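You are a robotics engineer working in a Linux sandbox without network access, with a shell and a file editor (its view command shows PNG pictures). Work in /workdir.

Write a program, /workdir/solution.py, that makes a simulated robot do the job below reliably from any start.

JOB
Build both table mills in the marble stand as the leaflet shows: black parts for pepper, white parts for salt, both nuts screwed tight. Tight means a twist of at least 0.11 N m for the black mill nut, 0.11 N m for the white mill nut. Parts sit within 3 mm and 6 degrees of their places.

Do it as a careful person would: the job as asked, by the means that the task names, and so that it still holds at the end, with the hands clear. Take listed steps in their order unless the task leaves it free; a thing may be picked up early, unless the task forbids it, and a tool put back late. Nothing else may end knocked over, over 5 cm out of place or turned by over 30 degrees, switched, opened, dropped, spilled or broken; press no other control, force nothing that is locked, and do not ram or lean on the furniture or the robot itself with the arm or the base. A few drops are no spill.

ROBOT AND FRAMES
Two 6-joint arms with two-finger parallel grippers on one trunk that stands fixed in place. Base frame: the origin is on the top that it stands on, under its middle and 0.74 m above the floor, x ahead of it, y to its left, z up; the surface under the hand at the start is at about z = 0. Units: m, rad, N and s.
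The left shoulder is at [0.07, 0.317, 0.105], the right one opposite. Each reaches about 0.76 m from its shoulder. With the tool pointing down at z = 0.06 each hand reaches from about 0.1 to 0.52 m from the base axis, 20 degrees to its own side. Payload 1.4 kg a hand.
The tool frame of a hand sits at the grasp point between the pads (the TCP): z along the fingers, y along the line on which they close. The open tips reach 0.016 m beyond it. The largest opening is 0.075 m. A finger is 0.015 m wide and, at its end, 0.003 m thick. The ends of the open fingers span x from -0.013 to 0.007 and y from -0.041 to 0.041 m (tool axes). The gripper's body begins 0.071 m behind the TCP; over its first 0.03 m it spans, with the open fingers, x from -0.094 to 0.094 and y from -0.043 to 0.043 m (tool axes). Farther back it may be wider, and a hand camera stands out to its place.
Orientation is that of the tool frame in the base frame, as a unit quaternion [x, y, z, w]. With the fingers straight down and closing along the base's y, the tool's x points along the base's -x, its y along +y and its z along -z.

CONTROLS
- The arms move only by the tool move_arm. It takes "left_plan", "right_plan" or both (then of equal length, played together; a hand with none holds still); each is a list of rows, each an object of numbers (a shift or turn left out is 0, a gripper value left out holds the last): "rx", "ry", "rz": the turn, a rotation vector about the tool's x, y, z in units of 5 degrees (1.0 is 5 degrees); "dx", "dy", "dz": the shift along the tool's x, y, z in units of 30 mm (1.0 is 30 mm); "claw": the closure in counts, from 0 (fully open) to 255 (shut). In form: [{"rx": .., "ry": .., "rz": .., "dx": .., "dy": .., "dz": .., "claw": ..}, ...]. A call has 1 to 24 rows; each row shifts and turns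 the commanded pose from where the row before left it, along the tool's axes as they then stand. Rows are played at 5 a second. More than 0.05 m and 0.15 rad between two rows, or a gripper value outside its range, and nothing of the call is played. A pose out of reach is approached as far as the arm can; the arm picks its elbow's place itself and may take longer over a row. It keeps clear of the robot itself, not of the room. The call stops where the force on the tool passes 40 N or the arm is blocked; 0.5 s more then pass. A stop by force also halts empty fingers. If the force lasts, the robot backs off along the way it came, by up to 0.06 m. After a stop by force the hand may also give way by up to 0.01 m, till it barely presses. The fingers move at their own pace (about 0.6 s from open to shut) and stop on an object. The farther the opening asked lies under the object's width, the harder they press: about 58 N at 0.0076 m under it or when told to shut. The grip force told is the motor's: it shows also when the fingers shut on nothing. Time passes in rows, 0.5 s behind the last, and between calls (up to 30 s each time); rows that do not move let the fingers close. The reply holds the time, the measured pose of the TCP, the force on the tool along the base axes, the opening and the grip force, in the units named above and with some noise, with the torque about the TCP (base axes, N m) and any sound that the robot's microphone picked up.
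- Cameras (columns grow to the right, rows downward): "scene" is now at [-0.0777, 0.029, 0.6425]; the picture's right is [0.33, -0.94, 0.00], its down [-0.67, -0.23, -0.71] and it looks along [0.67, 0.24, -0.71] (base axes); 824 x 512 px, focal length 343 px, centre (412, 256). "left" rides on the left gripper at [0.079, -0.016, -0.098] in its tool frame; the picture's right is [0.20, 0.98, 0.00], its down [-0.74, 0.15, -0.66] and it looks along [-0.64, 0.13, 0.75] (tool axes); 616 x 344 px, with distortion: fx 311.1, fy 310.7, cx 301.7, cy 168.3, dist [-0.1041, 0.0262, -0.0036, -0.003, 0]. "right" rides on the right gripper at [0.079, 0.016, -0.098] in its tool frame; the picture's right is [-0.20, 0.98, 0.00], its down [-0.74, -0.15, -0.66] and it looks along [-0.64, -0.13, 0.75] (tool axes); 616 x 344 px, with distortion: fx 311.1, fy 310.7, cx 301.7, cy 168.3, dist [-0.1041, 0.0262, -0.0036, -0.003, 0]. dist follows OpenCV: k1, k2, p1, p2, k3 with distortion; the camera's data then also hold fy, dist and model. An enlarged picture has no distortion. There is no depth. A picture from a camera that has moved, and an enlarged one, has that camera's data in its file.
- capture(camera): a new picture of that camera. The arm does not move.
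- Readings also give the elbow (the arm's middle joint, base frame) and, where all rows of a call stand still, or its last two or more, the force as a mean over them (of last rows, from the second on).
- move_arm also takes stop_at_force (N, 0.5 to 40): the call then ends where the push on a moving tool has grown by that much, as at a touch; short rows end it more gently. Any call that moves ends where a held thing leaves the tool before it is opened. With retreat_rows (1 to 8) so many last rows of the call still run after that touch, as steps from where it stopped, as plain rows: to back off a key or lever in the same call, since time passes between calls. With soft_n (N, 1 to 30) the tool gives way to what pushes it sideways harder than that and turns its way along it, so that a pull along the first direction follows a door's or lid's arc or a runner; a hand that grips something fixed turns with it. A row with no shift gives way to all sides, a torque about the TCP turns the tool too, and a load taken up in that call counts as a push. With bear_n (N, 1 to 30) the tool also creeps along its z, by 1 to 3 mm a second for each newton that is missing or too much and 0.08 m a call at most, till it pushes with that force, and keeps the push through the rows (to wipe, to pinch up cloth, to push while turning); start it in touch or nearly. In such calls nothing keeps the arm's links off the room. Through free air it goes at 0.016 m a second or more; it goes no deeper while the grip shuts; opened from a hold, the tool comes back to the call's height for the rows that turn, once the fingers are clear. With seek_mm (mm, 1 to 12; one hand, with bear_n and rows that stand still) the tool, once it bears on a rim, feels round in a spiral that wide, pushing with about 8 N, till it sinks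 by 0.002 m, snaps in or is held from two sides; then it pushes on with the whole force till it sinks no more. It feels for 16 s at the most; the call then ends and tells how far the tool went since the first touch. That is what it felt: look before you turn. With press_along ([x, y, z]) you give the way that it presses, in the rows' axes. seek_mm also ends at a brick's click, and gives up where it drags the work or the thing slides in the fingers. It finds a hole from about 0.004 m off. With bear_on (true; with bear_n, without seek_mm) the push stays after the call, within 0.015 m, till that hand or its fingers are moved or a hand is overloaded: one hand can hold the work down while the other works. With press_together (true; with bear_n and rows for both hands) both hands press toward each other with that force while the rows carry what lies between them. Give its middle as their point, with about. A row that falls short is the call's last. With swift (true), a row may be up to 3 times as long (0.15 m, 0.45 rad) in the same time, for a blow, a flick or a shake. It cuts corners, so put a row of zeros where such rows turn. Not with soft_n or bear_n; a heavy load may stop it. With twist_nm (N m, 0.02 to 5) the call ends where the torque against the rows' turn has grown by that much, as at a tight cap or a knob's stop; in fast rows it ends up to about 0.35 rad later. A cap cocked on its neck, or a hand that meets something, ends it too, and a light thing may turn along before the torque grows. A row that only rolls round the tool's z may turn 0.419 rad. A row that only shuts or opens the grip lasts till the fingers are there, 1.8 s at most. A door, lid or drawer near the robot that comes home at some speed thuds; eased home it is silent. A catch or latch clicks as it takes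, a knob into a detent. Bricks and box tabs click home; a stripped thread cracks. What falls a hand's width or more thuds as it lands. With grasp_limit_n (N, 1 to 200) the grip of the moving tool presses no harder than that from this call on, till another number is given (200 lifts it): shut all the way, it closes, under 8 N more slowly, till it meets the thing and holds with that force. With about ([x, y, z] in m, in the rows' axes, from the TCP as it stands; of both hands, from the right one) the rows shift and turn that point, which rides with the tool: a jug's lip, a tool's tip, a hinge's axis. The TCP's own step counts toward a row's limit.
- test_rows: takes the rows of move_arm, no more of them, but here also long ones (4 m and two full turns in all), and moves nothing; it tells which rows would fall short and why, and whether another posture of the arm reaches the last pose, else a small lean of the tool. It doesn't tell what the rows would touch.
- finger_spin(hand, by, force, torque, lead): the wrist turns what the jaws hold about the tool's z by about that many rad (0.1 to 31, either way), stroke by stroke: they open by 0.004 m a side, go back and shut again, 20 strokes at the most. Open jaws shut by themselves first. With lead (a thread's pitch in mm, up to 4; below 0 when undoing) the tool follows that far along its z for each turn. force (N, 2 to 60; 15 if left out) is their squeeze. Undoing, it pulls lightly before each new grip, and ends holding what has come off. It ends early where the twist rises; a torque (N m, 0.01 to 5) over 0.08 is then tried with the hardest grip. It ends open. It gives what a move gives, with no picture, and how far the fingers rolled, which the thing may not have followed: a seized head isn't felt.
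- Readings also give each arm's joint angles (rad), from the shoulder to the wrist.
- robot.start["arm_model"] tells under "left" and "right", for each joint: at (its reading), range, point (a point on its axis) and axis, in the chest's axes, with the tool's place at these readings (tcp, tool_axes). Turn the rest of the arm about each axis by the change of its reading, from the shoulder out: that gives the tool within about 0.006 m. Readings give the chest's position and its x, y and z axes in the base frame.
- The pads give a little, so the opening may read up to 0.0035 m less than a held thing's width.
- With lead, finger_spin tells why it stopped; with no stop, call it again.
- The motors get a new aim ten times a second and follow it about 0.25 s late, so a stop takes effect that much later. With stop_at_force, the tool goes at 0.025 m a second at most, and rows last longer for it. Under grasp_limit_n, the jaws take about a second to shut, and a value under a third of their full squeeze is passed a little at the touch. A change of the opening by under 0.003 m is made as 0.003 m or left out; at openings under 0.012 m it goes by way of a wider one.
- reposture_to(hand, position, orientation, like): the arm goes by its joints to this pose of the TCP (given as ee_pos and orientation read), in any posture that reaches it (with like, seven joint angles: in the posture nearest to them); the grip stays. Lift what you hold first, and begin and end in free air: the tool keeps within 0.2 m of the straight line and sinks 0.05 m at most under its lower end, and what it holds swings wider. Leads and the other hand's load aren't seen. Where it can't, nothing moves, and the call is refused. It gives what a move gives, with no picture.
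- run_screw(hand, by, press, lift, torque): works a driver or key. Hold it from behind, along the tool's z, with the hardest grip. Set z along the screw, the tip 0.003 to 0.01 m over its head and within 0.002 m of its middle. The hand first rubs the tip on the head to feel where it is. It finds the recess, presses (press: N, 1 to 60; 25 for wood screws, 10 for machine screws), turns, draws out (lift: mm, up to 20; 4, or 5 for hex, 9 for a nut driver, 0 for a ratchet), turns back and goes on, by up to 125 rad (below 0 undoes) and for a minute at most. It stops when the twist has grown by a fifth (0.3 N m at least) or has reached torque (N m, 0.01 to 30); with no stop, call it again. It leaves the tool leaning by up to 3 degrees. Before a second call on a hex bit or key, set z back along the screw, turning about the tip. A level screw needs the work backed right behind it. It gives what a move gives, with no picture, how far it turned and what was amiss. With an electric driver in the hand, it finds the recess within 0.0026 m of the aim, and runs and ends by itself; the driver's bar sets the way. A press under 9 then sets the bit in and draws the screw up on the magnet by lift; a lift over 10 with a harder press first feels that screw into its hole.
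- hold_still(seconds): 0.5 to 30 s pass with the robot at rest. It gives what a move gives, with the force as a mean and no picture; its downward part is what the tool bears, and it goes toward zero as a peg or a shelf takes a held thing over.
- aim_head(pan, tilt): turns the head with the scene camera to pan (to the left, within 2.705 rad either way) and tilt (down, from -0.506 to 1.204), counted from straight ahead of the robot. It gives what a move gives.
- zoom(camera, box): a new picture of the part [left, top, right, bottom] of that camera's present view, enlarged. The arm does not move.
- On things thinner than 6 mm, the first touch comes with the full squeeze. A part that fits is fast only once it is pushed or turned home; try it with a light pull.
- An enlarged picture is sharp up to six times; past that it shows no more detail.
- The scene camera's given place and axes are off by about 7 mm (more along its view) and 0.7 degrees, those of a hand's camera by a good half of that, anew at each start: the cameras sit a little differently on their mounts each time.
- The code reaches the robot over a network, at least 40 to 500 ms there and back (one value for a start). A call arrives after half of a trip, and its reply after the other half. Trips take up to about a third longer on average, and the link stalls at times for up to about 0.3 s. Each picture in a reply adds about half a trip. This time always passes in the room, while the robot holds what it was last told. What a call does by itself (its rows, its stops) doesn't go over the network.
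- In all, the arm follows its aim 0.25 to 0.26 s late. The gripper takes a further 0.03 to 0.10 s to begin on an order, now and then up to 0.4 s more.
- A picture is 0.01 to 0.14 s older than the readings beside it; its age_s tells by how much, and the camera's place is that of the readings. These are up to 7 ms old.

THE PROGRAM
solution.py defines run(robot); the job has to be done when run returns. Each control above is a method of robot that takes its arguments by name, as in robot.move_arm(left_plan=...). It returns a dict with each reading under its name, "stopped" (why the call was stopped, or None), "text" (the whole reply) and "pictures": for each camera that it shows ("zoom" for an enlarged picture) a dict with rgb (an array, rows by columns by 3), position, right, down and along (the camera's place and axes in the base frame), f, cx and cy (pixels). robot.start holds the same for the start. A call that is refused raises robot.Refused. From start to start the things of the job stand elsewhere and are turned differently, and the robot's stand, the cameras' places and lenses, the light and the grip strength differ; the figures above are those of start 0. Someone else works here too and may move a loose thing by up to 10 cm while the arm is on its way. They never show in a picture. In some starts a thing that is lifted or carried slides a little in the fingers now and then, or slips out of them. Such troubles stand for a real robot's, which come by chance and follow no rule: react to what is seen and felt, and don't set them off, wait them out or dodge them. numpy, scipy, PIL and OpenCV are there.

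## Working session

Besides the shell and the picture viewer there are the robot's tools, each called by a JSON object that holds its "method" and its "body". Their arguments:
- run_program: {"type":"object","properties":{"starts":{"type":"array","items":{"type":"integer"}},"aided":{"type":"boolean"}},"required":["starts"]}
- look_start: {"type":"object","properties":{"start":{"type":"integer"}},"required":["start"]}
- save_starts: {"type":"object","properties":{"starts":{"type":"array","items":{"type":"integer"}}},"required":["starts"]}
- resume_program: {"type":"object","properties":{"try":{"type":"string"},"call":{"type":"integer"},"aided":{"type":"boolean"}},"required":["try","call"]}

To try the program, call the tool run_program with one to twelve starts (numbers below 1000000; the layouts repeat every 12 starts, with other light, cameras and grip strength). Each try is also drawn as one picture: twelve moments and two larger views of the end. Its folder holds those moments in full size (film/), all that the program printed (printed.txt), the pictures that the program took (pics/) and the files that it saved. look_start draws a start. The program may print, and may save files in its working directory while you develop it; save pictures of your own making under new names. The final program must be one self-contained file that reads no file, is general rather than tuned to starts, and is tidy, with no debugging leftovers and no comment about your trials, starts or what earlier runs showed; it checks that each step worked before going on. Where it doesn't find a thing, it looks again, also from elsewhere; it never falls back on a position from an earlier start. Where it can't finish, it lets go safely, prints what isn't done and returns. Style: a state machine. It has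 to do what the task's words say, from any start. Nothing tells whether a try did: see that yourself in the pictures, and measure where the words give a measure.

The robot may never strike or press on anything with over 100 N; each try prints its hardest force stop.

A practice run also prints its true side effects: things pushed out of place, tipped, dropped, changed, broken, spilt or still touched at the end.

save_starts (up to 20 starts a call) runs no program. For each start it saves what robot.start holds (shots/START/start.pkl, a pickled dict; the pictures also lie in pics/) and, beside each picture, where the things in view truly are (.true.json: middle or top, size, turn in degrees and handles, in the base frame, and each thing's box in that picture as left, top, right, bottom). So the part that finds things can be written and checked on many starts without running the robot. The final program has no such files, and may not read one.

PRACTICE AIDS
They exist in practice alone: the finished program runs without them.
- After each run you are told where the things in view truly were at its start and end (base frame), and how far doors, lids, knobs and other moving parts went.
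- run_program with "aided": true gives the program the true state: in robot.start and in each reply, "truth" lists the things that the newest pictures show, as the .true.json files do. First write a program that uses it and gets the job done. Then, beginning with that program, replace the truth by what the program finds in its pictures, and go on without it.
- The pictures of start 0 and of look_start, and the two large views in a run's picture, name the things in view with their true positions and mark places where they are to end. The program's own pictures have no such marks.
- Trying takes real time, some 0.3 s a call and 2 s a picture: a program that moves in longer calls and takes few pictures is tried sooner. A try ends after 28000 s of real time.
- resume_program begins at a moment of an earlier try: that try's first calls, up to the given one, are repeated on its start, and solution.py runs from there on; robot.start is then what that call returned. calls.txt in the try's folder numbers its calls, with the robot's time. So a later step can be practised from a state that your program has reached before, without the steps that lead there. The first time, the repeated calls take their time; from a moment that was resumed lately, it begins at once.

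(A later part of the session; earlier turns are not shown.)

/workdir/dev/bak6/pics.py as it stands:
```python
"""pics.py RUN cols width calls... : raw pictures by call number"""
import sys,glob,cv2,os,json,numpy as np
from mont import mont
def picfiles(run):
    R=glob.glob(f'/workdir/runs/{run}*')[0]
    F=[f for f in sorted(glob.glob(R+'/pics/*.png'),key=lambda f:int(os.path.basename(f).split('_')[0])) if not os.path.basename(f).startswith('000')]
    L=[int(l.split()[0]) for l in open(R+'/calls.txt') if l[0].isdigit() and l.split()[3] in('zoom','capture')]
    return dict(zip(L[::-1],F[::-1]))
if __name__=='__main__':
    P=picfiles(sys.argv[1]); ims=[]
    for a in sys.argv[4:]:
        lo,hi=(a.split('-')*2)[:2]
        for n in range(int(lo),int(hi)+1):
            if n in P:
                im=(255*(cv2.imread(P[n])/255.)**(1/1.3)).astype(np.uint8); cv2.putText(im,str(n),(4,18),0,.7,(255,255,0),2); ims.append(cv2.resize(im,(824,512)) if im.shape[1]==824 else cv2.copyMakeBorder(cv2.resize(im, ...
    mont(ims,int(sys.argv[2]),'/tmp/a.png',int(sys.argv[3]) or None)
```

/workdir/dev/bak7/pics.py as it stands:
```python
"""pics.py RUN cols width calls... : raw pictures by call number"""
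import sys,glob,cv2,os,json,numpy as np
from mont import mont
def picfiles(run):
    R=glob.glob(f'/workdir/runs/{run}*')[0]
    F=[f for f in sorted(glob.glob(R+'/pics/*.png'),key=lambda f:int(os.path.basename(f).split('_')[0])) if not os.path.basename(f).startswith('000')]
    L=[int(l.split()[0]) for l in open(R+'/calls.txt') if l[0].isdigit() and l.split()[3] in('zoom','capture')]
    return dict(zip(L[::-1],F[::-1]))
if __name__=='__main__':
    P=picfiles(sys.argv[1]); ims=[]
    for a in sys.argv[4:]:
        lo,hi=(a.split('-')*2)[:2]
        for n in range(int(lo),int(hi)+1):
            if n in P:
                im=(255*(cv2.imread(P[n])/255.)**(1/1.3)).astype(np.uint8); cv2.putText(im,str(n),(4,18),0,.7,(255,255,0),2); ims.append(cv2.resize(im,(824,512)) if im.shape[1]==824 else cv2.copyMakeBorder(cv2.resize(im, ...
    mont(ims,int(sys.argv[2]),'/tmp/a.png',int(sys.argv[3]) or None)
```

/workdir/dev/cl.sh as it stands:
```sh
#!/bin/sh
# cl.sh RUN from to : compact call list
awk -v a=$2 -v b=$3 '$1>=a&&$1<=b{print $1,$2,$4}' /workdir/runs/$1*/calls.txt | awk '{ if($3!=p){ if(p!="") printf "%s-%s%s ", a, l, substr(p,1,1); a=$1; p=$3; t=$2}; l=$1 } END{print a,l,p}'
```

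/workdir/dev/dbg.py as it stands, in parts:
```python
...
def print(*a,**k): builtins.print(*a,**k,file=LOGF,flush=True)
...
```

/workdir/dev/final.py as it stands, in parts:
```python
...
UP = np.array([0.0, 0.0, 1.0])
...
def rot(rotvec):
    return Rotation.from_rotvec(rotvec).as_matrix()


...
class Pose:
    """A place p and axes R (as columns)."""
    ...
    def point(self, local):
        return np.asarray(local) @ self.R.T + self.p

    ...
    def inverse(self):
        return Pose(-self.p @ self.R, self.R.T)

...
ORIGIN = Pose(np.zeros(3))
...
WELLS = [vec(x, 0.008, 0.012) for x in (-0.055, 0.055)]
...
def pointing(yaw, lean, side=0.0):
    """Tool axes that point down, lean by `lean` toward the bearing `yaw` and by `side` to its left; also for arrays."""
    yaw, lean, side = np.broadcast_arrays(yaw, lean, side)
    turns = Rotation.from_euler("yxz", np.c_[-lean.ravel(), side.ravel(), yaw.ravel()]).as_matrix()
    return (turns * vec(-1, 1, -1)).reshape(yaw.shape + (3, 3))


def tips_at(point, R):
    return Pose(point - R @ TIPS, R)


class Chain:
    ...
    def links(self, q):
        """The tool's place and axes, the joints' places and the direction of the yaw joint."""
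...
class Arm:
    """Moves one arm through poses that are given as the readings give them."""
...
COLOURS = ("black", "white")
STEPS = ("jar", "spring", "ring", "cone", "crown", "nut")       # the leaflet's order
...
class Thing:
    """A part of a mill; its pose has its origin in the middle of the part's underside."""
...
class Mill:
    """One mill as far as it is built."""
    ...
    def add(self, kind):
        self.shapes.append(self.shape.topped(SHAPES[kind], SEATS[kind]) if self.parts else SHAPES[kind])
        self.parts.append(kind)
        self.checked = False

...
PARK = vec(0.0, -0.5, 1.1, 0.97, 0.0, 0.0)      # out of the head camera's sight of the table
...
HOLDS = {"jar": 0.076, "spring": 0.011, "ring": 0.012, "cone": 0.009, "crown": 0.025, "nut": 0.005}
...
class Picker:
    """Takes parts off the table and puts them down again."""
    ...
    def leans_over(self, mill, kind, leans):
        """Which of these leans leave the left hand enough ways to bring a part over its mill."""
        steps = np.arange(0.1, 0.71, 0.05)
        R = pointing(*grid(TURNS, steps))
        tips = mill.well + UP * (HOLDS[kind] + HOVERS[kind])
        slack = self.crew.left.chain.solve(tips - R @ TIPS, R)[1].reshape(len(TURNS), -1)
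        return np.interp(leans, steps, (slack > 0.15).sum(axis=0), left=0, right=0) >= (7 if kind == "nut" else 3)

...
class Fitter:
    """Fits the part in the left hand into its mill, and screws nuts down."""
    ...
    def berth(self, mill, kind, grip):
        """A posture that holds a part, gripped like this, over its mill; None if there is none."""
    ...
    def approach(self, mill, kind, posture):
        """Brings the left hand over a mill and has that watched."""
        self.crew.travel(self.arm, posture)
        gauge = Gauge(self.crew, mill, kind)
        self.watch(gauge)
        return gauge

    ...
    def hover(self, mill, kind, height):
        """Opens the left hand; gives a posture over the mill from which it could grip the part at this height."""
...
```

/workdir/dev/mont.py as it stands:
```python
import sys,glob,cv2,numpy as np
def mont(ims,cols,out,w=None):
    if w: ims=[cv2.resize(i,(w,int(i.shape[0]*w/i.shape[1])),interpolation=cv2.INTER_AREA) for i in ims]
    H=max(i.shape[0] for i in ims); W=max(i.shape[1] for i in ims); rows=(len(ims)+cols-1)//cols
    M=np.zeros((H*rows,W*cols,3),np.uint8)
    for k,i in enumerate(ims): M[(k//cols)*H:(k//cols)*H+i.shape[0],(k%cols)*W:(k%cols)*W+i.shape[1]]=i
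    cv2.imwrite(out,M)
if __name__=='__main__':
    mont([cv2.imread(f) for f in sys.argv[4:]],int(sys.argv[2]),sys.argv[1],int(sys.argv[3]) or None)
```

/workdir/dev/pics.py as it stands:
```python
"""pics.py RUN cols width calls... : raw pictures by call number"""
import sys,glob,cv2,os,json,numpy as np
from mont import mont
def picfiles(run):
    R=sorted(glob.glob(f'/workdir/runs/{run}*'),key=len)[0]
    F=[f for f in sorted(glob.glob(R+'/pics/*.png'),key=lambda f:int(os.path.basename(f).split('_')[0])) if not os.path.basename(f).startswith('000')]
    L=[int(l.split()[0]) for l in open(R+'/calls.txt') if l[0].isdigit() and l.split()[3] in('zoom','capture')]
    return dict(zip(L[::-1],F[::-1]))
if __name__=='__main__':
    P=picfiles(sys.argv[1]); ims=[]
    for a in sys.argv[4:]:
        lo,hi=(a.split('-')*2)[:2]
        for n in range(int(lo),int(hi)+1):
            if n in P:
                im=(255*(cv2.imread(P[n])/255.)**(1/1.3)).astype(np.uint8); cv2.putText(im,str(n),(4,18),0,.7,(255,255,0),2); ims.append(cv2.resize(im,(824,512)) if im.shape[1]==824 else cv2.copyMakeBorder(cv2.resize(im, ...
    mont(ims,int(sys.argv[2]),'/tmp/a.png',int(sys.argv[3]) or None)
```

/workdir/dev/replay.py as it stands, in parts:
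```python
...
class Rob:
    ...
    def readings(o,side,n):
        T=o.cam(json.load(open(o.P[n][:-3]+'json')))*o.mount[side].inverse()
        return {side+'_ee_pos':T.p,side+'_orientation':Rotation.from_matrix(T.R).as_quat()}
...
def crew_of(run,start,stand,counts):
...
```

```bash
cd /workdir/dev; sh cl.sh 057_start144 470 830; python pics.py 057_start144 4 480 481 483 485 486 490 492 494 498 502 506 510 514
```

```text
470-470m 471-473z 474-474m 475-477z 478-478m 479-481z 482-482m 483-485z 486-486m 487-489z 490-490m 491-493z 494-494m 495-497z 498-498m 499-501z 502-502m 503-505z 506-506m 507-509z 510-510m 511-513z 514-514m 515-517z 518-518m 519-521z 522-522m 523-525z 526-526m 527-529z 530-530m 531-533z 534-534m 535-537z 538-538m 539-541z 542-542m 543-545z 546-546m 547-549z 550-550m 551-553z 554-554m 555-557z 558-558m 559-561z 562-562m 563-565z 566-566m 567-569z 570-570m 571-573z 574-574m 575-577z 578-578m 579-581z 582-583m 584-600z 601-601t 602-603m 604-609z 610-610m 611-613z 614-614m 615-617z 618-618m 619-621z 622-622m 623-625z 626-626m 627-629z 630-630m 631-633z 634-634m 635-639z 640-640m 641-643z 644-644m 645-647z 648-648m 649-651z 652-652m 653-655z 656-656m 657-659z 660-660m 661-663z 664-664m 665-667z 668-668m 669-671z 672-672m 673-675z 676-676m 677-679z 680-680m 681-683z 684-684m 685-687z 688-688m 689-693z 694-694m 695-697z 698-698m 699-701z 702-702m 703-705z 706-706m 707-709z 710-710m 711-713z 714-714m 715-717z 718-718m 719-721z 722-722m 723-725z 726-726m 727-729z 730-731m 732-748z 749-749m 750-750z 751-755m 756-776z 777-777t 778-778m 779-780z 781-781t 782-782m 783-783z 784-784m 785-785z 786-786m 787-787z 788-788m 789-789z 790-790m 791-791z 792-793m 794-794z 795-795t 796-797m 798-803z 804-804m 805-807z 808-808m 809-811z 812-812m 813-815z 816-816m 817-819z 820-820m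 821-823z 824-824m 825-827z 828-829m 830 830 zoom
```

View /tmp/a.png

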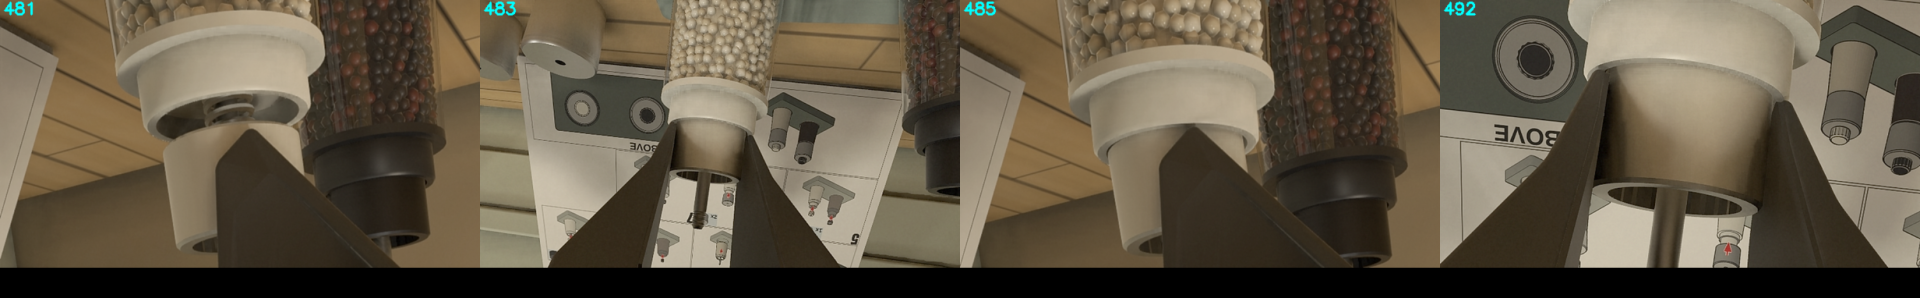

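```bash
cd /workdir/dev; grep -v "#DBG" p8_pick.py
```

```text
# ---------------------------------------------------------------------------------- picking and putting down

# How high over a part's underside the fingertips take it.
HOLDS = {"jar": 0.076, "spring": 0.011, "ring": 0.012, "cone": 0.009, "crown": 0.025, "nut": 0.005}
# The tilts from which a part rights itself.
TOPPLES = {"jar": 0.25, "spring": 0.55, "ring": 0.8, "cone": 0.5, "crown": 0.65, "nut": 0.8}
GRIP_FORCE = 30
# Heights of a part's underside over the well's floor: where it may catch on its way in, each with the
# play that it has there; and where it is let go.
GATES = {"jar": [(0.014, 1.2 * MM)], "spring": [(0.148, 1.5 * MM), (0.140, 0.7 * MM)],
         "ring": [(0.148, 4 * MM), (0.102, 0.95 * MM)], "cone": [(0.148, 1.5 * MM), (0.140, 0.6 * MM)],
         "crown": [(0.148, 4 * MM), (0.103, 1.2 * MM), (0.096, 0.7 * MM)], "nut": [(0.149, 1.2 * MM)]}
HOVERS = {kind: gates[0][0] + 0.025 for kind, gates in GATES.items()}
RELEASES = {"jar": 0.0, "spring": 0.112, "ring": 0.096, "cone": 0.120, "crown": 0.090, "nut": 0.146}


class Gone(Trouble):
    """A part is not where it was thought to be."""


def table_leans(kind, hold):
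    """The leans at which the hand can stand a part on the table that it holds at this height of it."""
    return np.arange(-0.5, 0.62 + 7.5 * (hold if kind == "jar" else SHAPES[kind].height / 2), 0.05)


def holds_on(thing):
    """The stretches of a part's height where the fingertips may take it; None for taking it by its ends."""
    height = thing.shape.height
    if thing.lying and thing.kind == "jar":
        return [(0.03, 0.078), (0.122, 0.138)]      # its body and its shaft
    if thing.lying:
        return [(height / 2,) * 2] + [None] * (thing.kind != "spring")
    return [(HOLDS[thing.kind] if thing.upright else height - HOLDS["nut" if height < 0.03 else thing.kind],) * 2]


def borne_out(fit, least):
    """Whether a close look shows the part. A spring's outline is faint, but its coils are full of detail."""
    if fit.shape is SHAPES["spring"]:
        return fit.score > least - 0.1 and fit.detail().mean() > (0.4 if fit.score > least + 0.1 else 0.8)
    return fit.score > least


def lies_after_all(fit):
    """Whether a close look shows a spring lying with one end toward the camera; from afar it seems to stand."""
    middle = fit.pose.on_axis(fit.shape.height / 2)
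    axis = unit((middle - fit.view.eye) * vec(1, 1, 0))
    lying = Pose.along(middle - axis * fit.shape.height / 2, axis)
    return Fit(fit.view, fit.shape, lying, 0.003, vec(0.05, 0.05, 0.3), fit.screens).run().score > fit.score + 0.12


def askew(first, colour):
    """The best fit, at any angle, of a part that may lean on something; it starts from a `first` fit's guess."""
    shape, fits = first.shape, []
    middle = first.guess.on_axis(shape.height / 2)
    for number, z in enumerate(np.arange(0.985, shape.reversible - 1, -0.03)):
        axis = level(2.4 * number) * np.sqrt(1 - z * z) + UP * z
        guess = Pose.along(middle - axis * shape.height / 2, axis)
        fits.append(Fit(first.view, shape, guess, lopsided(middle - first.view.eye, 0.005, 0.012), 0.2, first.screens))
    palest, darkest = {"black": (0.7, 0.0), "white": (np.inf, 1.3), "steel": (np.inf, 0.0)}[colour]
    fits = [fit for fit in fits if fit.run(1).score > 0.55 and darkest < fit.paleness() < palest]
    return max(fits, key=lambda fit: fit.evidence - 0.004 * fit.strain(fit.pose), default=None)


class Grasp:
    """How an arm is to get at a part: with the tool at `pose` to grip it, or to push it from there by `stroke`.

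    The hand takes its first look from `back` behind that pose.
    """

    def __init__(self, arm, thing, pose, opening, back, stroke=None):
        self.arm, self.thing, self.pose, self.opening, self.back, self.stroke = arm, thing, pose, opening, back, stroke

    def goal(self):
        """The tool's pose in the arm's readings, going by where this arm last saw the part."""
        return self.thing.sightings.get(self.arm, self.thing.pose) * self.thing.pose.inverse() * self.pose

    def allowed(self, margin=0.0):
        """Whether the robot would make this grasp's moves, even if the part lay off by the margin."""
        self.arm.open(self.opening)
        goal = self.goal()
        shifts = [-goal.axis * self.back * t for t in (1, 0.5, 0)] + [level(angle) * margin for angle in TURNS[::6]]
        shifts += [UP * 0.03] if self.stroke is None else [self.stroke / 2, self.stroke]
        return self.arm.reaches([goal.shifted(shift) for shift in shifts])


class Picker:
    """Takes parts off the table and puts them down again."""

    STROKES = (0.055, 0.085, 0.12)      # of a push
    SINK = 0.004                        # how far under a part's top the fingertips are sent to bear on it

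    def __init__(self, crew):
        self.crew, self.world = crew, crew.world
        self.whim = 0.0     # how much chance has a say in its choices, so that a failure does not repeat itself

    def explore(self, rate, low, high, count):
        """Rates random points of a box, then more around the cheapest; gives the best free ones of unlike tool axes.

        `rate` takes an array for each of the box's sides; it gives arrays: cost, whether free, tool axes, and more.
        """
        points = self.crew.chance.uniform(low, high, (count, len(low)))
        ratings = rate(*points.T)
        for spread in (0.05, 0.02):
            seeds = points[np.argsort(ratings[0])[:25]].repeat(12, axis=0)
            more = np.clip(self.crew.chance.normal(seeds, spread * np.subtract(high, low)), low, high)
            points, ratings = np.vstack([points, more]), [np.concatenate(pair) for pair in zip(ratings, rate(*more.T))]
        cost, free, R, *rest = ratings
        free, chosen = np.nonzero(free)[0], []
        while len(free) and len(chosen) < 30:
            best = free[np.argmin(cost[free])]
            chosen.append([values[best] for values in (cost, R, *rest)])
            free = free[norm((R[free] - R[best]).reshape(-1, 9)) > 0.2]
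        return chosen

    def leans_over(self, mill, kind, leans):
        """Which of these leans leave the left hand enough ways to bring a part over its mill."""
        steps = np.arange(0.1, 0.71, 0.05)
        R = pointing(*grid(TURNS, steps))
        tips = mill.well + UP * (HOLDS[kind] + HOVERS[kind])
        slack = self.crew.left.chain.solve(tips - R @ TIPS, R)[1].reshape(len(TURNS), -1)
        return np.interp(leans, steps, (slack > 0.15).sum(axis=0), left=0, right=0) >= (7 if kind == "nut" else 3)

    def planner_for(self, arm, thing, opening):
        """A planner for work at this part, and the height of what the part rests on.

        The robot's own limits go by the arm's readings, so they are shifted by as much as these are off there.
        """
        floor = max(thing.pose.point(thing.shape.corners)[:, 2].min(), 0.0)
        under = [slab for slab, least in ((BOARD, 0.005), (STAND, 0.02)) if floor > least]
        planner = self.crew.planner(arm, opening, without=[thing] + under)
        off = thing.middle - thing.middle_for(arm)
        planner.chain = Chain(arm.chain.side, off)
        planner.solids += [(shape, pose.shifted(off)) for shape, pose in World.KEEP_OUT if arm in thing.sightings]
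        return planner, floor

    @staticmethod
    def unseen(arm, thing, p, R, solids):
        """For each pose of the tool, the share of the part that is hidden from the hand's camera."""
        eyes = p + R @ arm.camera.place
        solids = [(shape, pose) for shape, pose in solids if shape.gap(pose, thing.middle[None])[0] < 0.2]
        points = thing.middle + circle(0, 0, 0.003, thing.shape.radius + 0.003)[:40:10]
        return np.mean([any_hides(solids, eyes, point) for point in points], axis=0)

    def grasps(self, arm, thing, mill, holds, cramped):
        """This arm's best free grasps, as (cost, Grasp); each fits the part in or serves toward that.

        For a `cramped` place, the fingers open less, the hand may lean any way and it comes nearer for its first look.
        """
        shape, kind, axis = thing.shape, thing.kind, thing.pose.axis
        endwise, holds = holds is None, holds or (shape.height / 2,) * 2
        width, tall = shape.height if endwise else shape.width_at(holds[0]), kind == "jar" and thing.upright
        opening, back = min(width + (0.012 if cramped else 0.02), WIDEST), 0.055 if cramped and not tall else 0.08
        planner, floor = self.planner_for(arm, thing, opening)
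        by_shaft, screens = bool(width < shape.radius), planner.solids
        planner.solids = screens + [(JAR_BODY, thing.pose)] * by_shaft

        def rate(yaw, lean, side, hold):
            R = pointing(bearing(axis) + np.pi * ((yaw > 0) + endwise / 2) if thing.lying else yaw, lean, side)
            depth = (shape.radius - 0.001 - 0.008 * np.abs(np.sin(lean))) / np.cos(lean)
            depth = np.clip(depth, 0, 0.012) * thing.lying
            tips = thing.pose.p + axis * hold[:, None] + R[..., 2] * depth[:, None]
            if thing.upright:
                cost = np.abs(lean - 0.35) + 1.5 * ~(self.leans_over(mill, kind, lean) & (arm is self.crew.left))
            elif endwise:
                cost = 4 + np.abs(lean - 0.3)
            else:
                up = -np.einsum("nij,i->nj", R, axis)
                wanted = np.arctan2(up[:, 0], up[:, 2])[:, None] + np.pi * np.arange(1 + shape.reversible)
                tilt = vec(*(np.abs(wrap(row[:, None] - table_leans(kind, height))).min()
                             for row, height in zip(wanted, hold)))
                cost = 3 * tilt + 1.5 * (tilt > TOPPLES[kind]) + by_shaft
                cost += 0.6 * (thing.lying & shape.reversible & (lean < 0))
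            lower_tip = tips[:, 2] - floor - opening / 2 * np.abs(np.sin(side))
            tips += UP * np.maximum(0.003 * cramped - lower_tip, 0)[:, None]
            p = tips - R @ TIPS
            ways = [p - R[..., 2] * back * t for t in np.linspace(0, 1, 5)] + [p + UP * 0.03]
            q, slack, room = planner.judge(np.stack(ways, axis=1), R[:, None], floor)
            cost += planner.discomfort(slack, room) + 0.25 * np.abs(q[:, 0, 5]) + 3 * np.abs(side) + 0.5 * cramped
            cost += sum(1.5 * np.exp(-norm((R - other).reshape(-1, 9)) ** 2) for other in thing.shunned)
            rides_up = thing.lying & (tips[:, 2] > thing.pose.p[2] + axis[2] * hold + 0.2 * shape.radius)
            free, cost = (room > -0.003) & ~rides_up, cost + 10 * rides_up
            cost[free] += 2 * sum(self.unseen(arm, thing, ways[k][free], R[free], screens) for k in (0, 4))
            return cost, free, R, p

        least = 0.5 if tall else -0.8 if cramped else 0.1 if thing.upright else -0.5
        most, sway = (0.8, 0.5 * (not tall)) if cramped else (0.65, 0.0)
        low, high = (-np.pi, least, -sway, holds[0]), (np.pi, most, sway, holds[1])
        found = self.explore(rate, low, high, 2400 if cramped else 400)
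        return [(cost, Grasp(arm, thing, Pose(p, R), opening, back)) for cost, R, p in found]

    def awkwardness(self, points):
        """How far these points lie from where a hand works best."""
        return np.min([np.abs(norm(points - arm.chain.base) - 0.33) for arm in self.crew.arms], axis=0)

    def push_offs(self, arm, thing, atop):
        """This arm's best strokes with shut fingers that get a part more into the open, as (cost, Grasp).

        The fingertips push from behind the part; or, `atop`, they bear on it beyond its middle and draw it along.
        """
        planner, floor = self.planner_for(arm, thing, 0.0)
        strokes = np.array([level(angle) * length for angle in TURNS for length in self.STROKES])
        body = thing.pose.point(filling(thing.shape)[:, :3])
        centre = thing.pose.on_axis(min(thing.shape.height / 2, 0.045))
        paths = body + (strokes[:, None] * np.linspace(0, 1, 10)[:, None])[:, :, None]
        space = clearance(planner.solids, paths, 0.003, most=0.06)
        useful = (space.min(axis=1) > min(space[0, 0], 0.002) - 0.002) & (space[:, -1] > min(space[0, 0] + 0.008, 0.05))
        useful &= self.awkwardness(centre + strokes) < max(self.awkwardness(centre) - 0.01, 0.17)
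        strokes, space = strokes[useful], space[useful, -1]
        if not len(strokes) or (atop and thing.kind == "jar" and thing.upright):
            return []

        def rate(number, yaw, lean, side, gap, aside):
            number = np.minimum(number.astype(int), len(strokes) - 1)
            stroke, way, R = strokes[number], unit(strokes[number]), pointing(yaw, lean, side)
            if atop:
                sunk = self.SINK - np.abs(R[:, 2, :2]) @ vec(0.006, 0.003)
                tips = centre + UP * (thing.rest_height - sunk)[:, None] - way * gap[:, None] * thing.shape.radius
                doubt = 1.6 - 2 * gap + (np.abs(way @ thing.pose.axis) if thing.lying else 1.0)
            else:
                gap = gap + ((centre - body) @ way.T).max(axis=0)
                tips, doubt = at_height(centre, floor + 0.006) - way * gap[:, None], 0.0
            p = tips + np.cross(UP, way) * aside[:, None] * thing.shape.radius - R @ TIPS
            stations = [p - R[..., 2] * back for back in (0.06, 0.04, 0.02)]
            stations += [p + stroke * t for t in np.linspace(0, 1, 6)]
            q, slack, room = planner.judge(np.stack(stations, axis=1), R[:, None], floor)
            on_part = clearance([(thing.shape, thing.pose)], *planner.chain.balls(q[:, :4], planner.carried))
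            free = (room > -0.003) & (on_part.min(axis=1) > -2 * self.SINK * atop)
            cost = planner.discomfort(slack, room) + 10 * ~free + 2 * np.abs(aside) + np.abs(side) + doubt
            cost += 10 * self.awkwardness(centre + stroke) - 40 * space[number] + 15 * norm(stroke)
            cost[free] += 4 * self.unseen(arm, thing, stations[0][free], R[free], planner.solids)
            return cost, free, R, p, stroke

        least, most, wide = (0.0, 0.5, 0.0) if atop else (0.011, 0.023, 0.4)
        low, high = (0, -np.pi, -0.65, -0.95, least, -wide), (len(strokes), np.pi, 0.65, 0.95, most, wide)
        found = self.explore(rate, low, high, 4000)
        return [(cost, Grasp(arm, thing, Pose(p, R), 0.0, 0.06, stroke)) for cost, R, p, stroke in found]

    def choose(self, things, mill):
        """The most promising grasp of one of these parts; a push if none is free or many failed; else None."""
        def rank(offer):
            cost, grasp = offer
            return cost + grasp.thing.tries - grasp.thing.score + self.whim * self.crew.chance.random()

        pairs = list(itertools.product(self.crew.arms, things))
        grasps = (self.grasps(arm, thing, mill, holds, cramped)
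                  for arm, thing in pairs for holds in holds_on(thing) for cramped in (False, True))
        pushes = (self.push_offs(arm, thing, atop) for arm, thing in pairs for atop in (False, True))
        for offers in (pushes, grasps) if min(len(thing.shunned) for thing in things) % 4 == 3 else (grasps, pushes):
            offers = sorted(itertools.chain(*offers), key=rank)
            for margin, (_, grasp) in itertools.product((0.007, 0.002), offers[:50]):
                if grasp.allowed(margin):
                    return grasp
        return None

    def shove(self, grasp):
        """Pushes a part out of a place where no grasp gets at it."""
        arm, thing = grasp.arm, grasp.thing
        if not self.find(grasp):
            return
        for back in (0.035, 0.018):
            start, pose = grasp.goal(), thing.sightings[arm]
            arm.settle(start.shifted(-start.axis * back), 0.002)
            fit = self.look(arm, thing.shape, pose, 0.004, 0.02, self.furniture_by(thing, pose))
            if borne_out(fit, 0.5) and fit.share > 0.4:
                thing.sightings[arm] = pose.shifted(fit.pose.on_axis(thing.shape.height / 2) - thing.middle_for(arm))
        start = grasp.goal()
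        way = arm.line(arm.pose, start, 0.005, 0.1) + arm.line(start, start.shifted(grasp.stroke), 0.004, 0.1)
        arm.play(arm.rows(way), stop_at_force=20)
        arm.slide(arm.pose.shifted(-arm.pose.axis * 0.06), step=0.01)
        self.world.replace(thing, Thing(thing.kind, thing.colour, thing.pose.shifted(0.7 * grasp.stroke)))

    def look(self, arm, shape, guess, spread, tilt, others=()):
        view = arm.camera.look(guess.point(shape.corners), 1.5 * spread + 0.003)
        return Fit(view, shape, guess, spread, tilt, screens=arm.fingers() + list(others)).run()

    def furniture_by(self, thing, pose):
        """The furniture as placed for an arm that sees this part at this pose."""
        shift = pose.on_axis(thing.shape.height / 2) - thing.middle
        return [(shape, place.shifted(shift)) for shape, place in self.world.furniture()]

    def recognise(self, arm, thing):
        """Finds the part from where the hand waits; it may be of a like kind, or lie otherwise than was thought."""
        doubt, wire = 0.024 if thing.rough else 0.013, thing.kind == "spring"
        guess = thing.sightings.get(arm, thing.pose)
        view = arm.camera.look(guess.point(thing.shape.corners), 3 * doubt)
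        first = Fit(view, thing.shape, guess, lopsided(thing.middle - view.eye, doubt / 2, doubt), 0.07, arm.fingers())
        view = arm.camera.look(first.run(4).pose.point(thing.shape.corners), 0.012 + thing.shape.radius / 2)
        middle = first.pose.on_axis(thing.shape.height / 2)
        screens = arm.fingers() + self.furniture_by(thing, first.pose)
        alike = next(kinds for kinds in Spot.KINDS.values() if thing.kind in kinds)
        kinds = {kind for kind, _ in self.world.wanted() if kind in alike}
        fits = [(thing.kind, Fit(view, thing.shape, first.pose, 0.003, 0.04, screens).run())]
        large, spread = thing.shape.radius > 0.02, lopsided(middle - view.eye, 0.005, 0.004)
        for lying in (False, True):
            if fits[0][1].score > (0.65 if large else 0.8) and lying and not thing.lying and not wire:
                break
            for kind in [thing.kind] if lying or large else sorted(kinds):
                for axis, height in stances(kind, lying):
                    point = view.on_plane(view.project(middle), middle[2] - thing.rest_height + height)
                    guess = Pose.along(point - axis * SHAPES[kind].height / 2, axis)
                    fit = Fit(view, SHAPES[kind], guess, spread, vec(0.07, 0.07, 0.2), screens)
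                    fits.append((kind, fit.run(3 if wire else 1)))
        merits = np.array([fit.evidence + 0.04 * (abs(fit.pose.axis @ thing.pose.axis) > 0.9) for _, fit in fits])
        if wire:    # the right pose of a spring is the one that takes in all its coils
            covered = np.array([fit.detail().sum() for _, fit in fits])
            merits += covered / (covered.max() + 1)
        kind, fit = fits[np.argmax(merits)]
        leaning = askew(first, thing.colour) if fit.score < 0.66 and not wire and kind != "jar" else None
        if leaning and leaning.evidence - 0.004 * leaning.strain(leaning.pose) > max(fit.evidence + 0.05, 0.55):
            kind, fit = thing.kind, leaning
        if fit.share < (0.45 if kind != "jar" else 0.3 if fit.score < 0.68 else 0.2) or not borne_out(fit, 0.55):
            raise Gone(f"the {thing} is not where it was seen")
        if kind not in STEEL and fit.warmth() > 0.44:
            raise Gone(f"what seemed to be the {thing} is neither black nor white")
        return Thing(kind, colour_of(fit, [thing.colour]), fit.pose, fit.score)

    def find(self, grasp):
        """Looks at the part from just behind the grasp, notes what it sees and tells whether the grasp still serves."""
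        arm, thing = grasp.arm, grasp.thing
        thing.tries += 0.3
        thing.shunned.append(grasp.pose.R)
        arm.open(grasp.opening)
        goal = grasp.goal()
        self.crew.travel(arm, arm.chain.solve(goal.p - goal.axis * grasp.back, goal.R)[0])
        seen = self.recognise(arm, thing)
        axis = seen.pose.axis * (-1 if seen.shape.reversible and seen.pose.axis @ thing.pose.axis < 0 else 1)
        off, surprise = seen.middle - thing.middle, norm(seen.middle - thing.middle_for(arm))
        turn = angle_between(axis, thing.pose.axis)
        same = seen.label == thing.label and turn < (0.2 if seen.leaning or thing.leaning else 0.4)
        if same and norm(off) < (0.015 if thing.rough else 0.06):
            thing.sightings[arm] = thing.pose.turned(turn_onto(thing.pose.axis, axis), thing.middle).shifted(off)
            return surprise < 0.028 and grasp.allowed()
        if seen.among(other for other in self.world.loose if other is not thing and other.colour == seen.colour):
            raise Gone(f"the {thing} was mistaken for the {seen}")
        middle, unmoved = seen.middle, norm(off) < 0.02 and not thing.rough
        seen.pose = seen.pose.shifted(-off * unmoved)       # the head camera is placed more truly than a hand's
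        self.world.replace(thing, seen)
        seen.sightings[arm] = seen.pose.shifted((middle - seen.middle) * unmoved)
        return False

    def pick(self, grasp):
        """Goes to the part and takes it; tells whether it did."""
        arm, thing = grasp.arm, grasp.thing
        if not self.find(grasp):
            return False
        thing.opening = grasp.opening
        pose = thing.sightings.pop(arm)
        self.close_in(arm, thing, pose, grasp.pose.inverse() * thing.pose, self.furniture_by(thing, pose))
        self.world.loose.remove(thing)
        arm.slide(arm.pose.shifted(UP * 0.03), step=0.008)
        arm.check_load()
        arm.review_grip()
        return True

    def close_in(self, arm, thing, pose, grip, screens):
        """Steers the open hand, by its camera, until the part lies in it as `grip` says, and shuts it."""
        for back in (0.035, 0.012, 0.0, 0.0, 0.0):
            goal, far = pose * grip.inverse(), back > 0.02
            station = goal.shifted(-goal.axis * back)
            touched = arm.slide(station, step=0.008 if back else 0.004, stop_at_force=None if far else 12)
            fit = self.look(arm, thing.shape, pose, 0.005 if far else 0.003, 0.02, screens)
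            if thing.kind == "spring" and thing.upright and lies_after_all(fit):
                raise Trouble(f"the {thing} does not stand as it seemed to")
            if borne_out(fit, 0.45):
                pose = fit.pose
            elif far or touched or not borne_out(fit, 0.3):
                raise Trouble(f"the {thing} was lost from sight")
            miss = norm(arm.pose.local(pose.on_axis(thing.shape.height / 2)) - grip.on_axis(thing.shape.height / 2))
            if not back and miss < (0.003 if touched or thing.shape.radius > 0.02 else 0.0013):
                break
        if miss > 0.005:
            raise Trouble(f"the fingers did not get round the {thing}")
        arm.take(thing, pose, GRIP_FORCE)

    def resting_place(self, arm):
        """The tool's pose that stands the held part, as upright as it can, on a free spot that suits the left hand.

        A part that is going to topple is turned so that the next grasp can stand it up.
        """
        thing, world = arm.load, self.world
        shape, grip = thing.shape, arm.grip
        spots = np.stack(grid(np.arange(0.16, 0.5, 0.02), np.arange(-0.16, 0.6, 0.02), [0.012]), axis=1)
        reach = norm((spots - self.crew.left.chain.base)[:, :2])
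        space = clearance(world.solids(), spots[:, None], shape.radius, most=0.07)
        merit = space - 0.2 * np.abs(reach - 0.33) - 0.05 * norm(spots - arm.pose.p)
        merit[(space < 0.02) | (reach < 0.2) | (reach > 0.5) | (norm(spots - arm.chain.base) > 0.58)] = -1
        order = np.argsort(-merit)[:60:3]
        leans = table_leans(thing.kind, grip.local(TIPS)[2])
        heights = pointing(0.0, leans)[:, 2] @ grip.axis
        leans = np.r_[leans[np.argsort(-(np.abs(heights) if shape.reversible else heights))[:4]], 0.3]
        number, yaw, lean = grid(order, TURNS[::2], leans)
        R = pointing(yaw, lean)
        axis = R @ grip.axis
        tilt = np.arccos(np.abs(axis[:, 2]) if shape.reversible else axis[:, 2])
        cost = 4 * tilt - 20 * merit[number] + self.whim * self.crew.chance.random(len(R))
        planner, topples = self.crew.planner(arm, thing.opening), tilt > TOPPLES[thing.kind]
        if topples.any():
            tips, worries = spots[number[topples], None] + UP * np.c_[[0.02, 0.05]], []
            for turn, next_lean in ((0.0, -0.5), (np.pi, 0.65)):
                axes = pointing(bearing(axis[topples]) + turn, next_lean)[:, None]
                worries.append(planner.discomfort(*planner.judge(tips - axes @ TIPS, axes)[1:]))
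            cost[topples] += 2 + 2 * np.minimum(np.minimum(*worries), 2)
        p = spots[number] - R @ grip.on_axis(shape.height / 2)
        p[:, 2] = -(grip.point(shape.corners) @ R[:, 2].T).min(axis=0)
        ways = np.stack([p, p + UP * 0.025, p - R[..., 2] * 0.06], axis=1)
        q, slack, room = planner.judge(ways, R[:, None])
        best = np.argmin(cost + planner.discomfort(slack, room) + 0.25 * np.abs(q[:, 0, 5]))
        if room[best] < 0:
            raise Trouble(f"there is no free spot for the {thing}")
        return Pose(p[best], R[best])

    def put_down(self, arm):
        """Stands the held part on the table; if it has turned in the fingers on the way, chooses its place anew."""
        thing = arm.load
        for _ in range(2):
            goal, grip = self.resting_place(arm), arm.grip
            self.crew.travel(arm, arm.chain.solve(goal.p + UP * 0.025, goal.R)[0])
            arm.review_grip()
            if angle_between(grip.axis, arm.grip.axis) < 0.1:
                break
        arm.settle(goal.shifted(UP * 0.014), 0.002)
        arm.slide(goal.shifted(-UP * 0.016), step=0.002, stop_at_force=6)
        thing.pose = arm.pose * arm.grip
        arm.let_go()
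        arm.slide(arm.pose.shifted(-arm.pose.axis * 0.06), step=0.01)
        self.world.replace(None, thing)
```

```bash
cd /workdir/dev; grep -v "#DBG" p7_scout.py; python pics.py 057_start144 4 480 436-457
```

```text
# ---------------------------------------------------------------------------------- looking about

def steep(points, eye):
    return unit(eye - points)[..., 2] > 0.67


class Scout:
    """Keeps the world up to date."""

    def __init__(self, crew):
        self.crew, self.world = crew, crew.world
        self.first_tones = self.last_glance = self.blind = self.lost_at = None
        self.mistaken = []      # Things that a close look did not bear out, or that no hand could get at
        self.bystanders = []    # the blocks around the things of another job

    def credible(self, thing):
        """Whether a sighting deserves a close look: a clear one gets two, a faint one none near a mistaken one."""
        if thing.kind != "jar" and clearance(self.bystanders, thing.middle[None], 0.0) < 0.022:
            return False
        offs = [norm(thing.middle - other.middle) for other in self.mistaken if other.kind == thing.kind]
        if thing.score > 0.62:
            return sum(off < 0.015 for off in offs) < 2
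        return all(off > 0.005 + 2 * thing.shape.radius for off in offs)

    def survey(self):
        """Looks over the whole table with the head camera."""
        world, head = self.world, self.crew.head
        top = TopView(head, 3)
        arms = [arm.body(0.85) for arm in self.crew.arms]
        world.room = world.room or find_room(top)
        find_stand(top, world, arms)
        survey = Survey(head, top, world, arms, 0.01, self.credible)
        world.board = find_board(top, head, survey.hidden) or world.board
        screens = survey.screens + [(thing.shape, thing.pose) for thing in world.loose if thing.kind == "jar"]
        wanted = less(world.wanted(), [arm.load for arm in self.crew.arms if arm.load])
        kept = [thing for thing in world.loose if thing.label in wanted and thing.hidden(screens, top.eye)]
        found = survey.run(less(wanted, kept))
        for thing in world.loose:
            if thing not in kept and thing.label in less(wanted, found + kept) and survey.shows(thing):
                kept.append(thing)
        survey.known = kept
        if self.first_tones is None:
            self.first_tones = top.tones()
        elif less(wanted, found + kept):
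            survey.run_on_changes(less(wanted, kept), self.first_tones)
        same = {new: old for new in found for old in world.loose if old.tries and norm(new.middle - old.middle) < 0.012}
        world.loose = [same.get(thing, thing) for thing in found] + [thing for thing in kept if not thing.among(found)]
        world.clutter = survey.clutter(kept)
        self.bystanders = self.bystanders or survey.of_other_job(world.clutter)
        cells = np.stack(grid(np.arange(0, 0.7, 0.015), np.arange(-0.5, 0.8, 0.015), [0.008]), axis=1)
        bare = clearance(world.furniture() + [world.MAST], cells[:, None], 0.0) > 0.004
        cells = cells[bare & world.within_reach(cells)]
        cells = cells[clearance(self.bystanders, cells[:, None], 0.0) > 0.022]
        self.blind = cells[(clearance(world.clutter, cells[:, None], 0.0) < 0) | ~survey.covers(cells)]
        self.last_glance = self.glance()

    def glance(self):
        arms = [arm.body(1.2) for arm in self.crew.arms]
        return TopView(self.crew.head, 1), arms, list(self.world.loose)

    def unchanged(self):
        """Whether a glance shows the table as it was, but for what the arms did since."""
        (before, arms_before, things), (now, arms, _) = self.last_glance, self.glance()
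        taken = [(thing.shape, thing.pose) for thing in things if thing not in self.world.loose]
        mills = [(drum(36, 165), Pose(mill.well)) for mill in self.world.mills]
        expected = now.shadow(arms_before + arms + taken + mills + self.world.room, 14)
        changed = opened(np.abs(now.foreign - before.foreign) > 0.5, disc(3)) & ~expected
        self.last_glance = now, arms, list(self.world.loose)
        return not changed.any()

    def outlook(self, arm, worth):
        """The posture from which a hand's camera looks steeply down on the most of the blind cells, and their worth."""
        planner = self.crew.planner(arm, WIDEST)
        q = self.crew.chance.uniform((-1.9, -0.8, 0.7, 0.5, -1.1, -1.95), (1.9, 1.1, 2.2, 1.45, 1.1, 1.95), (6000, 6))
        p, R = arm.chain.links(q)[:2]
        eyes = p + R @ arm.camera.place
        fit = ((R @ arm.camera.sight)[:, 2] < -0.7) & (eyes[:, 2] > 0.2) & (eyes[:, 2] < 0.45)
        fit[fit] = (np.minimum(*planner.room(q[fit])) > 0.03) & (arm.chain.outreach(q[fit]) > 0.065)
        q, p, R, eyes = q[fit], p[fit], R[fit], eyes[fit]
        framed = arm.camera.frames((self.blind - p[:, None]) @ R) & steep(self.blind, eyes[:, None])
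        views = []
        for i in np.argsort(-(framed @ worth))[:30]:
            hidden = any_hides(self.world.furniture(), self.blind[framed[i]], eyes[i])
            views.append((worth[framed[i]] @ ~hidden, q[i], arm))
        return max(views, key=lambda view: view[0])

    def search(self):
        """Looks with a hand's camera at what is unseen so far, first where a part was lost; tells whether it did."""
        crew, world = self.crew, self.world
        if not len(self.blind):
            return False
        worth = np.exp(-(norm(self.blind - world.stand.p) / 0.45) ** 2)
        worth += 10 * np.exp(-(norm((self.blind - self.lost_at)[:, :2]) / 0.12) ** 2) if self.lost_at is not None else 0
        gain, posture, arm = max((self.outlook(arm, worth) for arm in crew.arms), key=lambda view: view[0])
        if gain < 0.8:
            return False
        arm.open(WIDEST)
        crew.travel(arm, posture)
        screens = crew.left.screens(arm.camera) + crew.right.screens(arm.camera)
        camera = arm.camera.with_bearings(world.landmarks(), screens)
        top, rough = TopView(camera, 2), camera.error is ORIGIN
        screens = [(shape, camera.error.inverse() * pose) for shape, pose in screens]
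        survey = Survey(camera, top, world, screens, 0.06 if rough else 0.025, self.credible)
        survey.known = world.loose
        for thing in survey.run(less(world.wanted(), world.loose)):
            thing.rough = rough
            world.loose.append(thing)
            world.clutter = [(shape, pose) for shape, pose in world.clutter if shape.gap(pose, thing.middle) > 0.005]
        looked_at = arm.camera.frames(arm.pose.local(self.blind)) & (crew.chance.random(len(self.blind)) < 0.5)
        self.blind = self.blind[~(steep(self.blind, top.eye) & (survey.covers(self.blind) | looked_at))]
        return True
```

View /tmp/a.png

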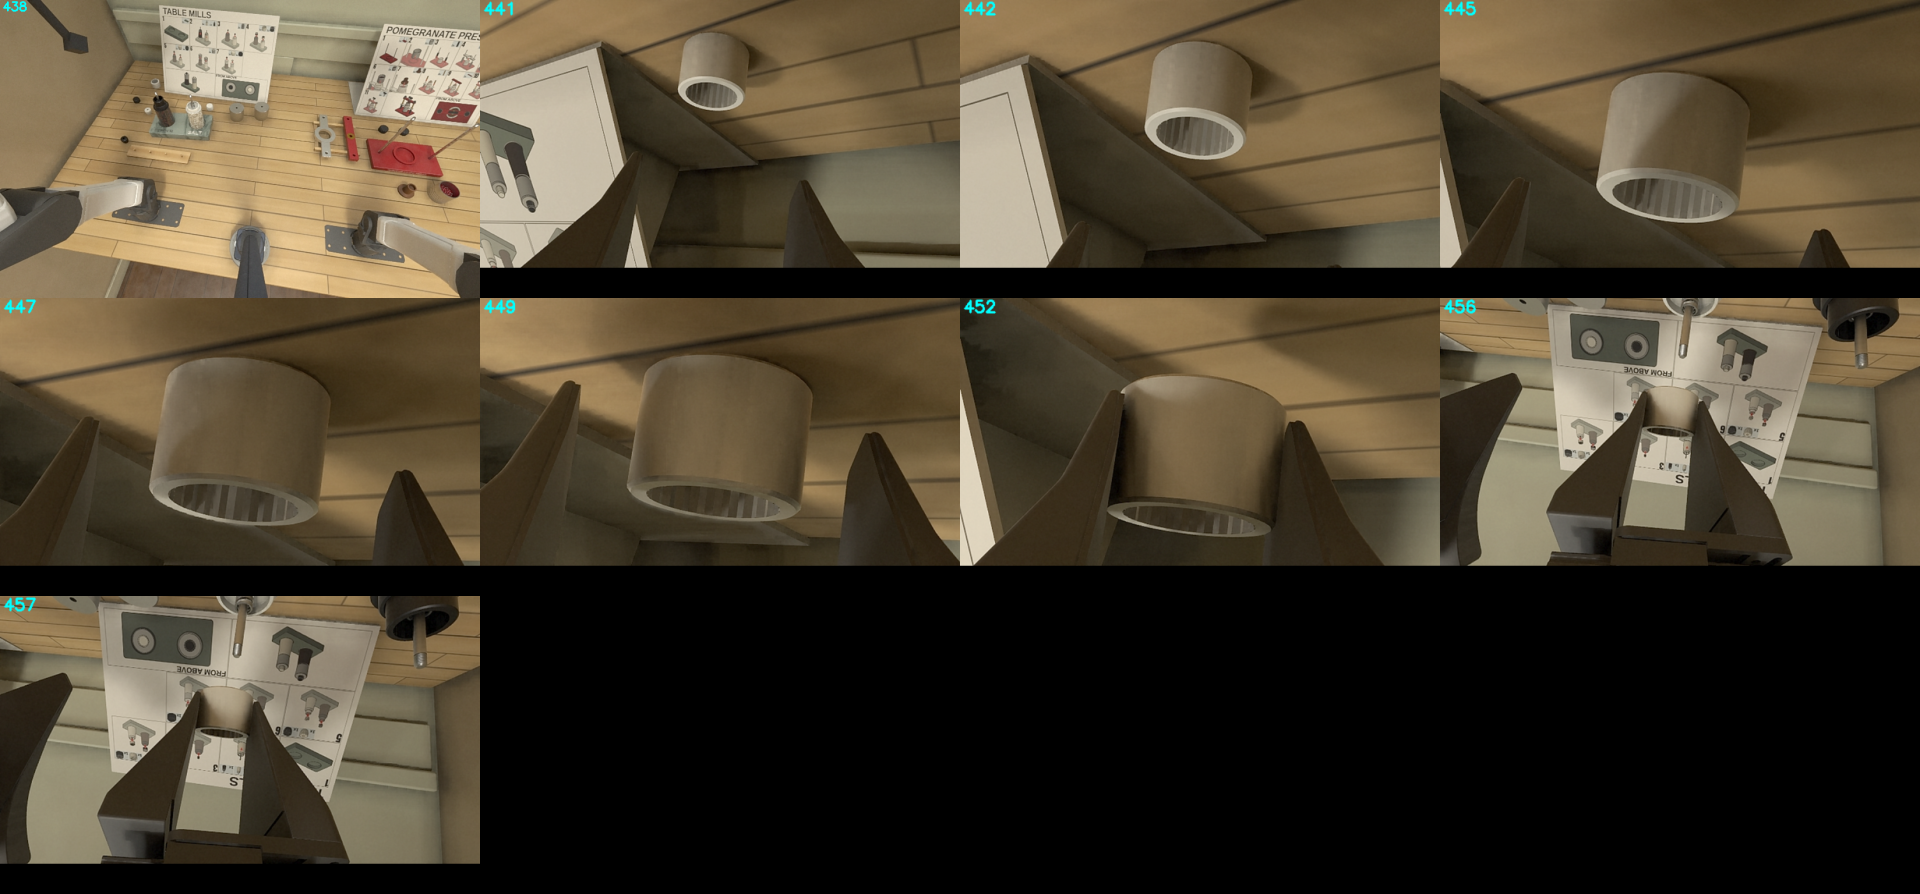

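```bash
cd /workdir/dev; cat > t89.py <<'E'
"""planner feasibility for unseen stand poses"""
from replay import *
r,c=crew_of('057_start144',144,(.369,.289,-86),(0,0)); w=c.world
rng=np.random.default_rng(int(sys.argv[1]))
def setq(arm,q):
    p,R=arm.chain.links(q)[:2]; c.link.readings.update({arm.name+'_ee_pos':p,arm.name+'_orientation':Rotation.from_matrix(R).as_quat(),arm.name+'_gripper_width':.04})
Arm.reaches=lambda s,p:True; Arm.open=lambda s,o:None; Arm.check_load=lambda s:None
Arm.sweep=lambda s,qs:setq(s,qs[-1])
F=Fitter(c); Pk=Picker(c)
for i in range(22):
    x,y,yaw=rng.uniform(.26,.46),rng.uniform(.08,.5),rng.uniform(-180,180)
    w.stand=Pose((x,y,0),rot(UP*np.radians(yaw))); w.mills=[Mill(k) for k in COLOURS]
    for m,well in zip(w.mills,WELLS): m.well=w.stand.point(well)
    bad=[]
    for kind in STEPS:
        for m in sorted(w.mills,key=lambda m:-m.well[1]):
            for a in c.arms: setq(a,PARK)
            leans=np.arange(.5 if kind=='jar' else .1,.8 if kind=='jar' else .66,.05); ok=leans[Pk.leans_over(m,kind,leans)]
            if not len(ok): bad.append(f'{kind}{m.colour[0]}:nolean'); m.add(kind); continue
            lean=ok[np.argmin(abs(ok-.35))]; grip=tips_at(UP*HOLDS[kind],pointing(0.,lean)).inverse()
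            c.left.load=Thing(kind,m.colour,ORIGIN); c.left.grip=grip
            try:
                q=F.berth(m,kind,grip)
                if q is None: bad.append(f'{kind}{m.colour[0]}:noberth')
                else:
                    g=F.approach(m,kind,q)
                    if c.right.camera not in g.cameras: bad.append(f'{kind}{m.colour[0]}:headonly')
                c.left.load=None; m.add(kind)
                if kind=='nut': F.hover(m,'nut',F.NUT_HOLD)
            except Trouble as t:
                bad.append(f'{kind}{m.colour[0]}:{t}'); c.left.load=None
                if kind not in m.parts: m.add(kind)
    print(f'{x:.2f} {y:.2f} {yaw:4.0f}',bad,flush=True)
E
python t89.py 1 > /tmp/o1 2>&1 & python t89.py 2 > /tmp/o2 2>&1; wait; cat /tmp/o1 /tmp/o2 | sort | cut -c1-220
```

```text
0.27 0.30  -15 ['nutb:nolean']
0.27 0.35  127 []
0.27 0.40   14 []
0.28 0.09  120 []
0.28 0.10   73 []
0.28 0.33   82 []
0.29 0.16   37 []
0.29 0.42   66 []
0.30 0.10  -81 []
0.30 0.11  128 []
0.30 0.19   90 []
0.30 0.45   65 []
0.31 0.08   52 []
0.31 0.21  113 []
0.32 0.15  169 []
0.32 0.28  173 []
0.32 0.47  -10 []
0.33 0.30 -102 []
0.33 0.41  -71 []
0.34 0.16  -55 []
0.34 0.49   33 []
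0.35 0.14  -35 []
0.35 0.36  -28 []
0.35 0.45   41 []
0.35 0.46  121 []
0.36 0.13   44 []
0.36 0.29   91 []
0.36 0.33  130 []
0.36 0.45   99 []
0.36 0.48 -128 []
0.38 0.19  122 []
0.39 0.32 -126 []
0.39 0.49   66 ['crownw:headonly']
0.40 0.13 -142 []
0.40 0.43  -79 []
0.41 0.25 -109 []
0.42 0.16  109 []
0.42 0.34  150 []
0.43 0.25   18 []
0.43 0.29   69 []
0.43 0.35  -34 []
0.43 0.45  -10 []
0.45 0.21  -28 []
0.45 0.38   15 []
```

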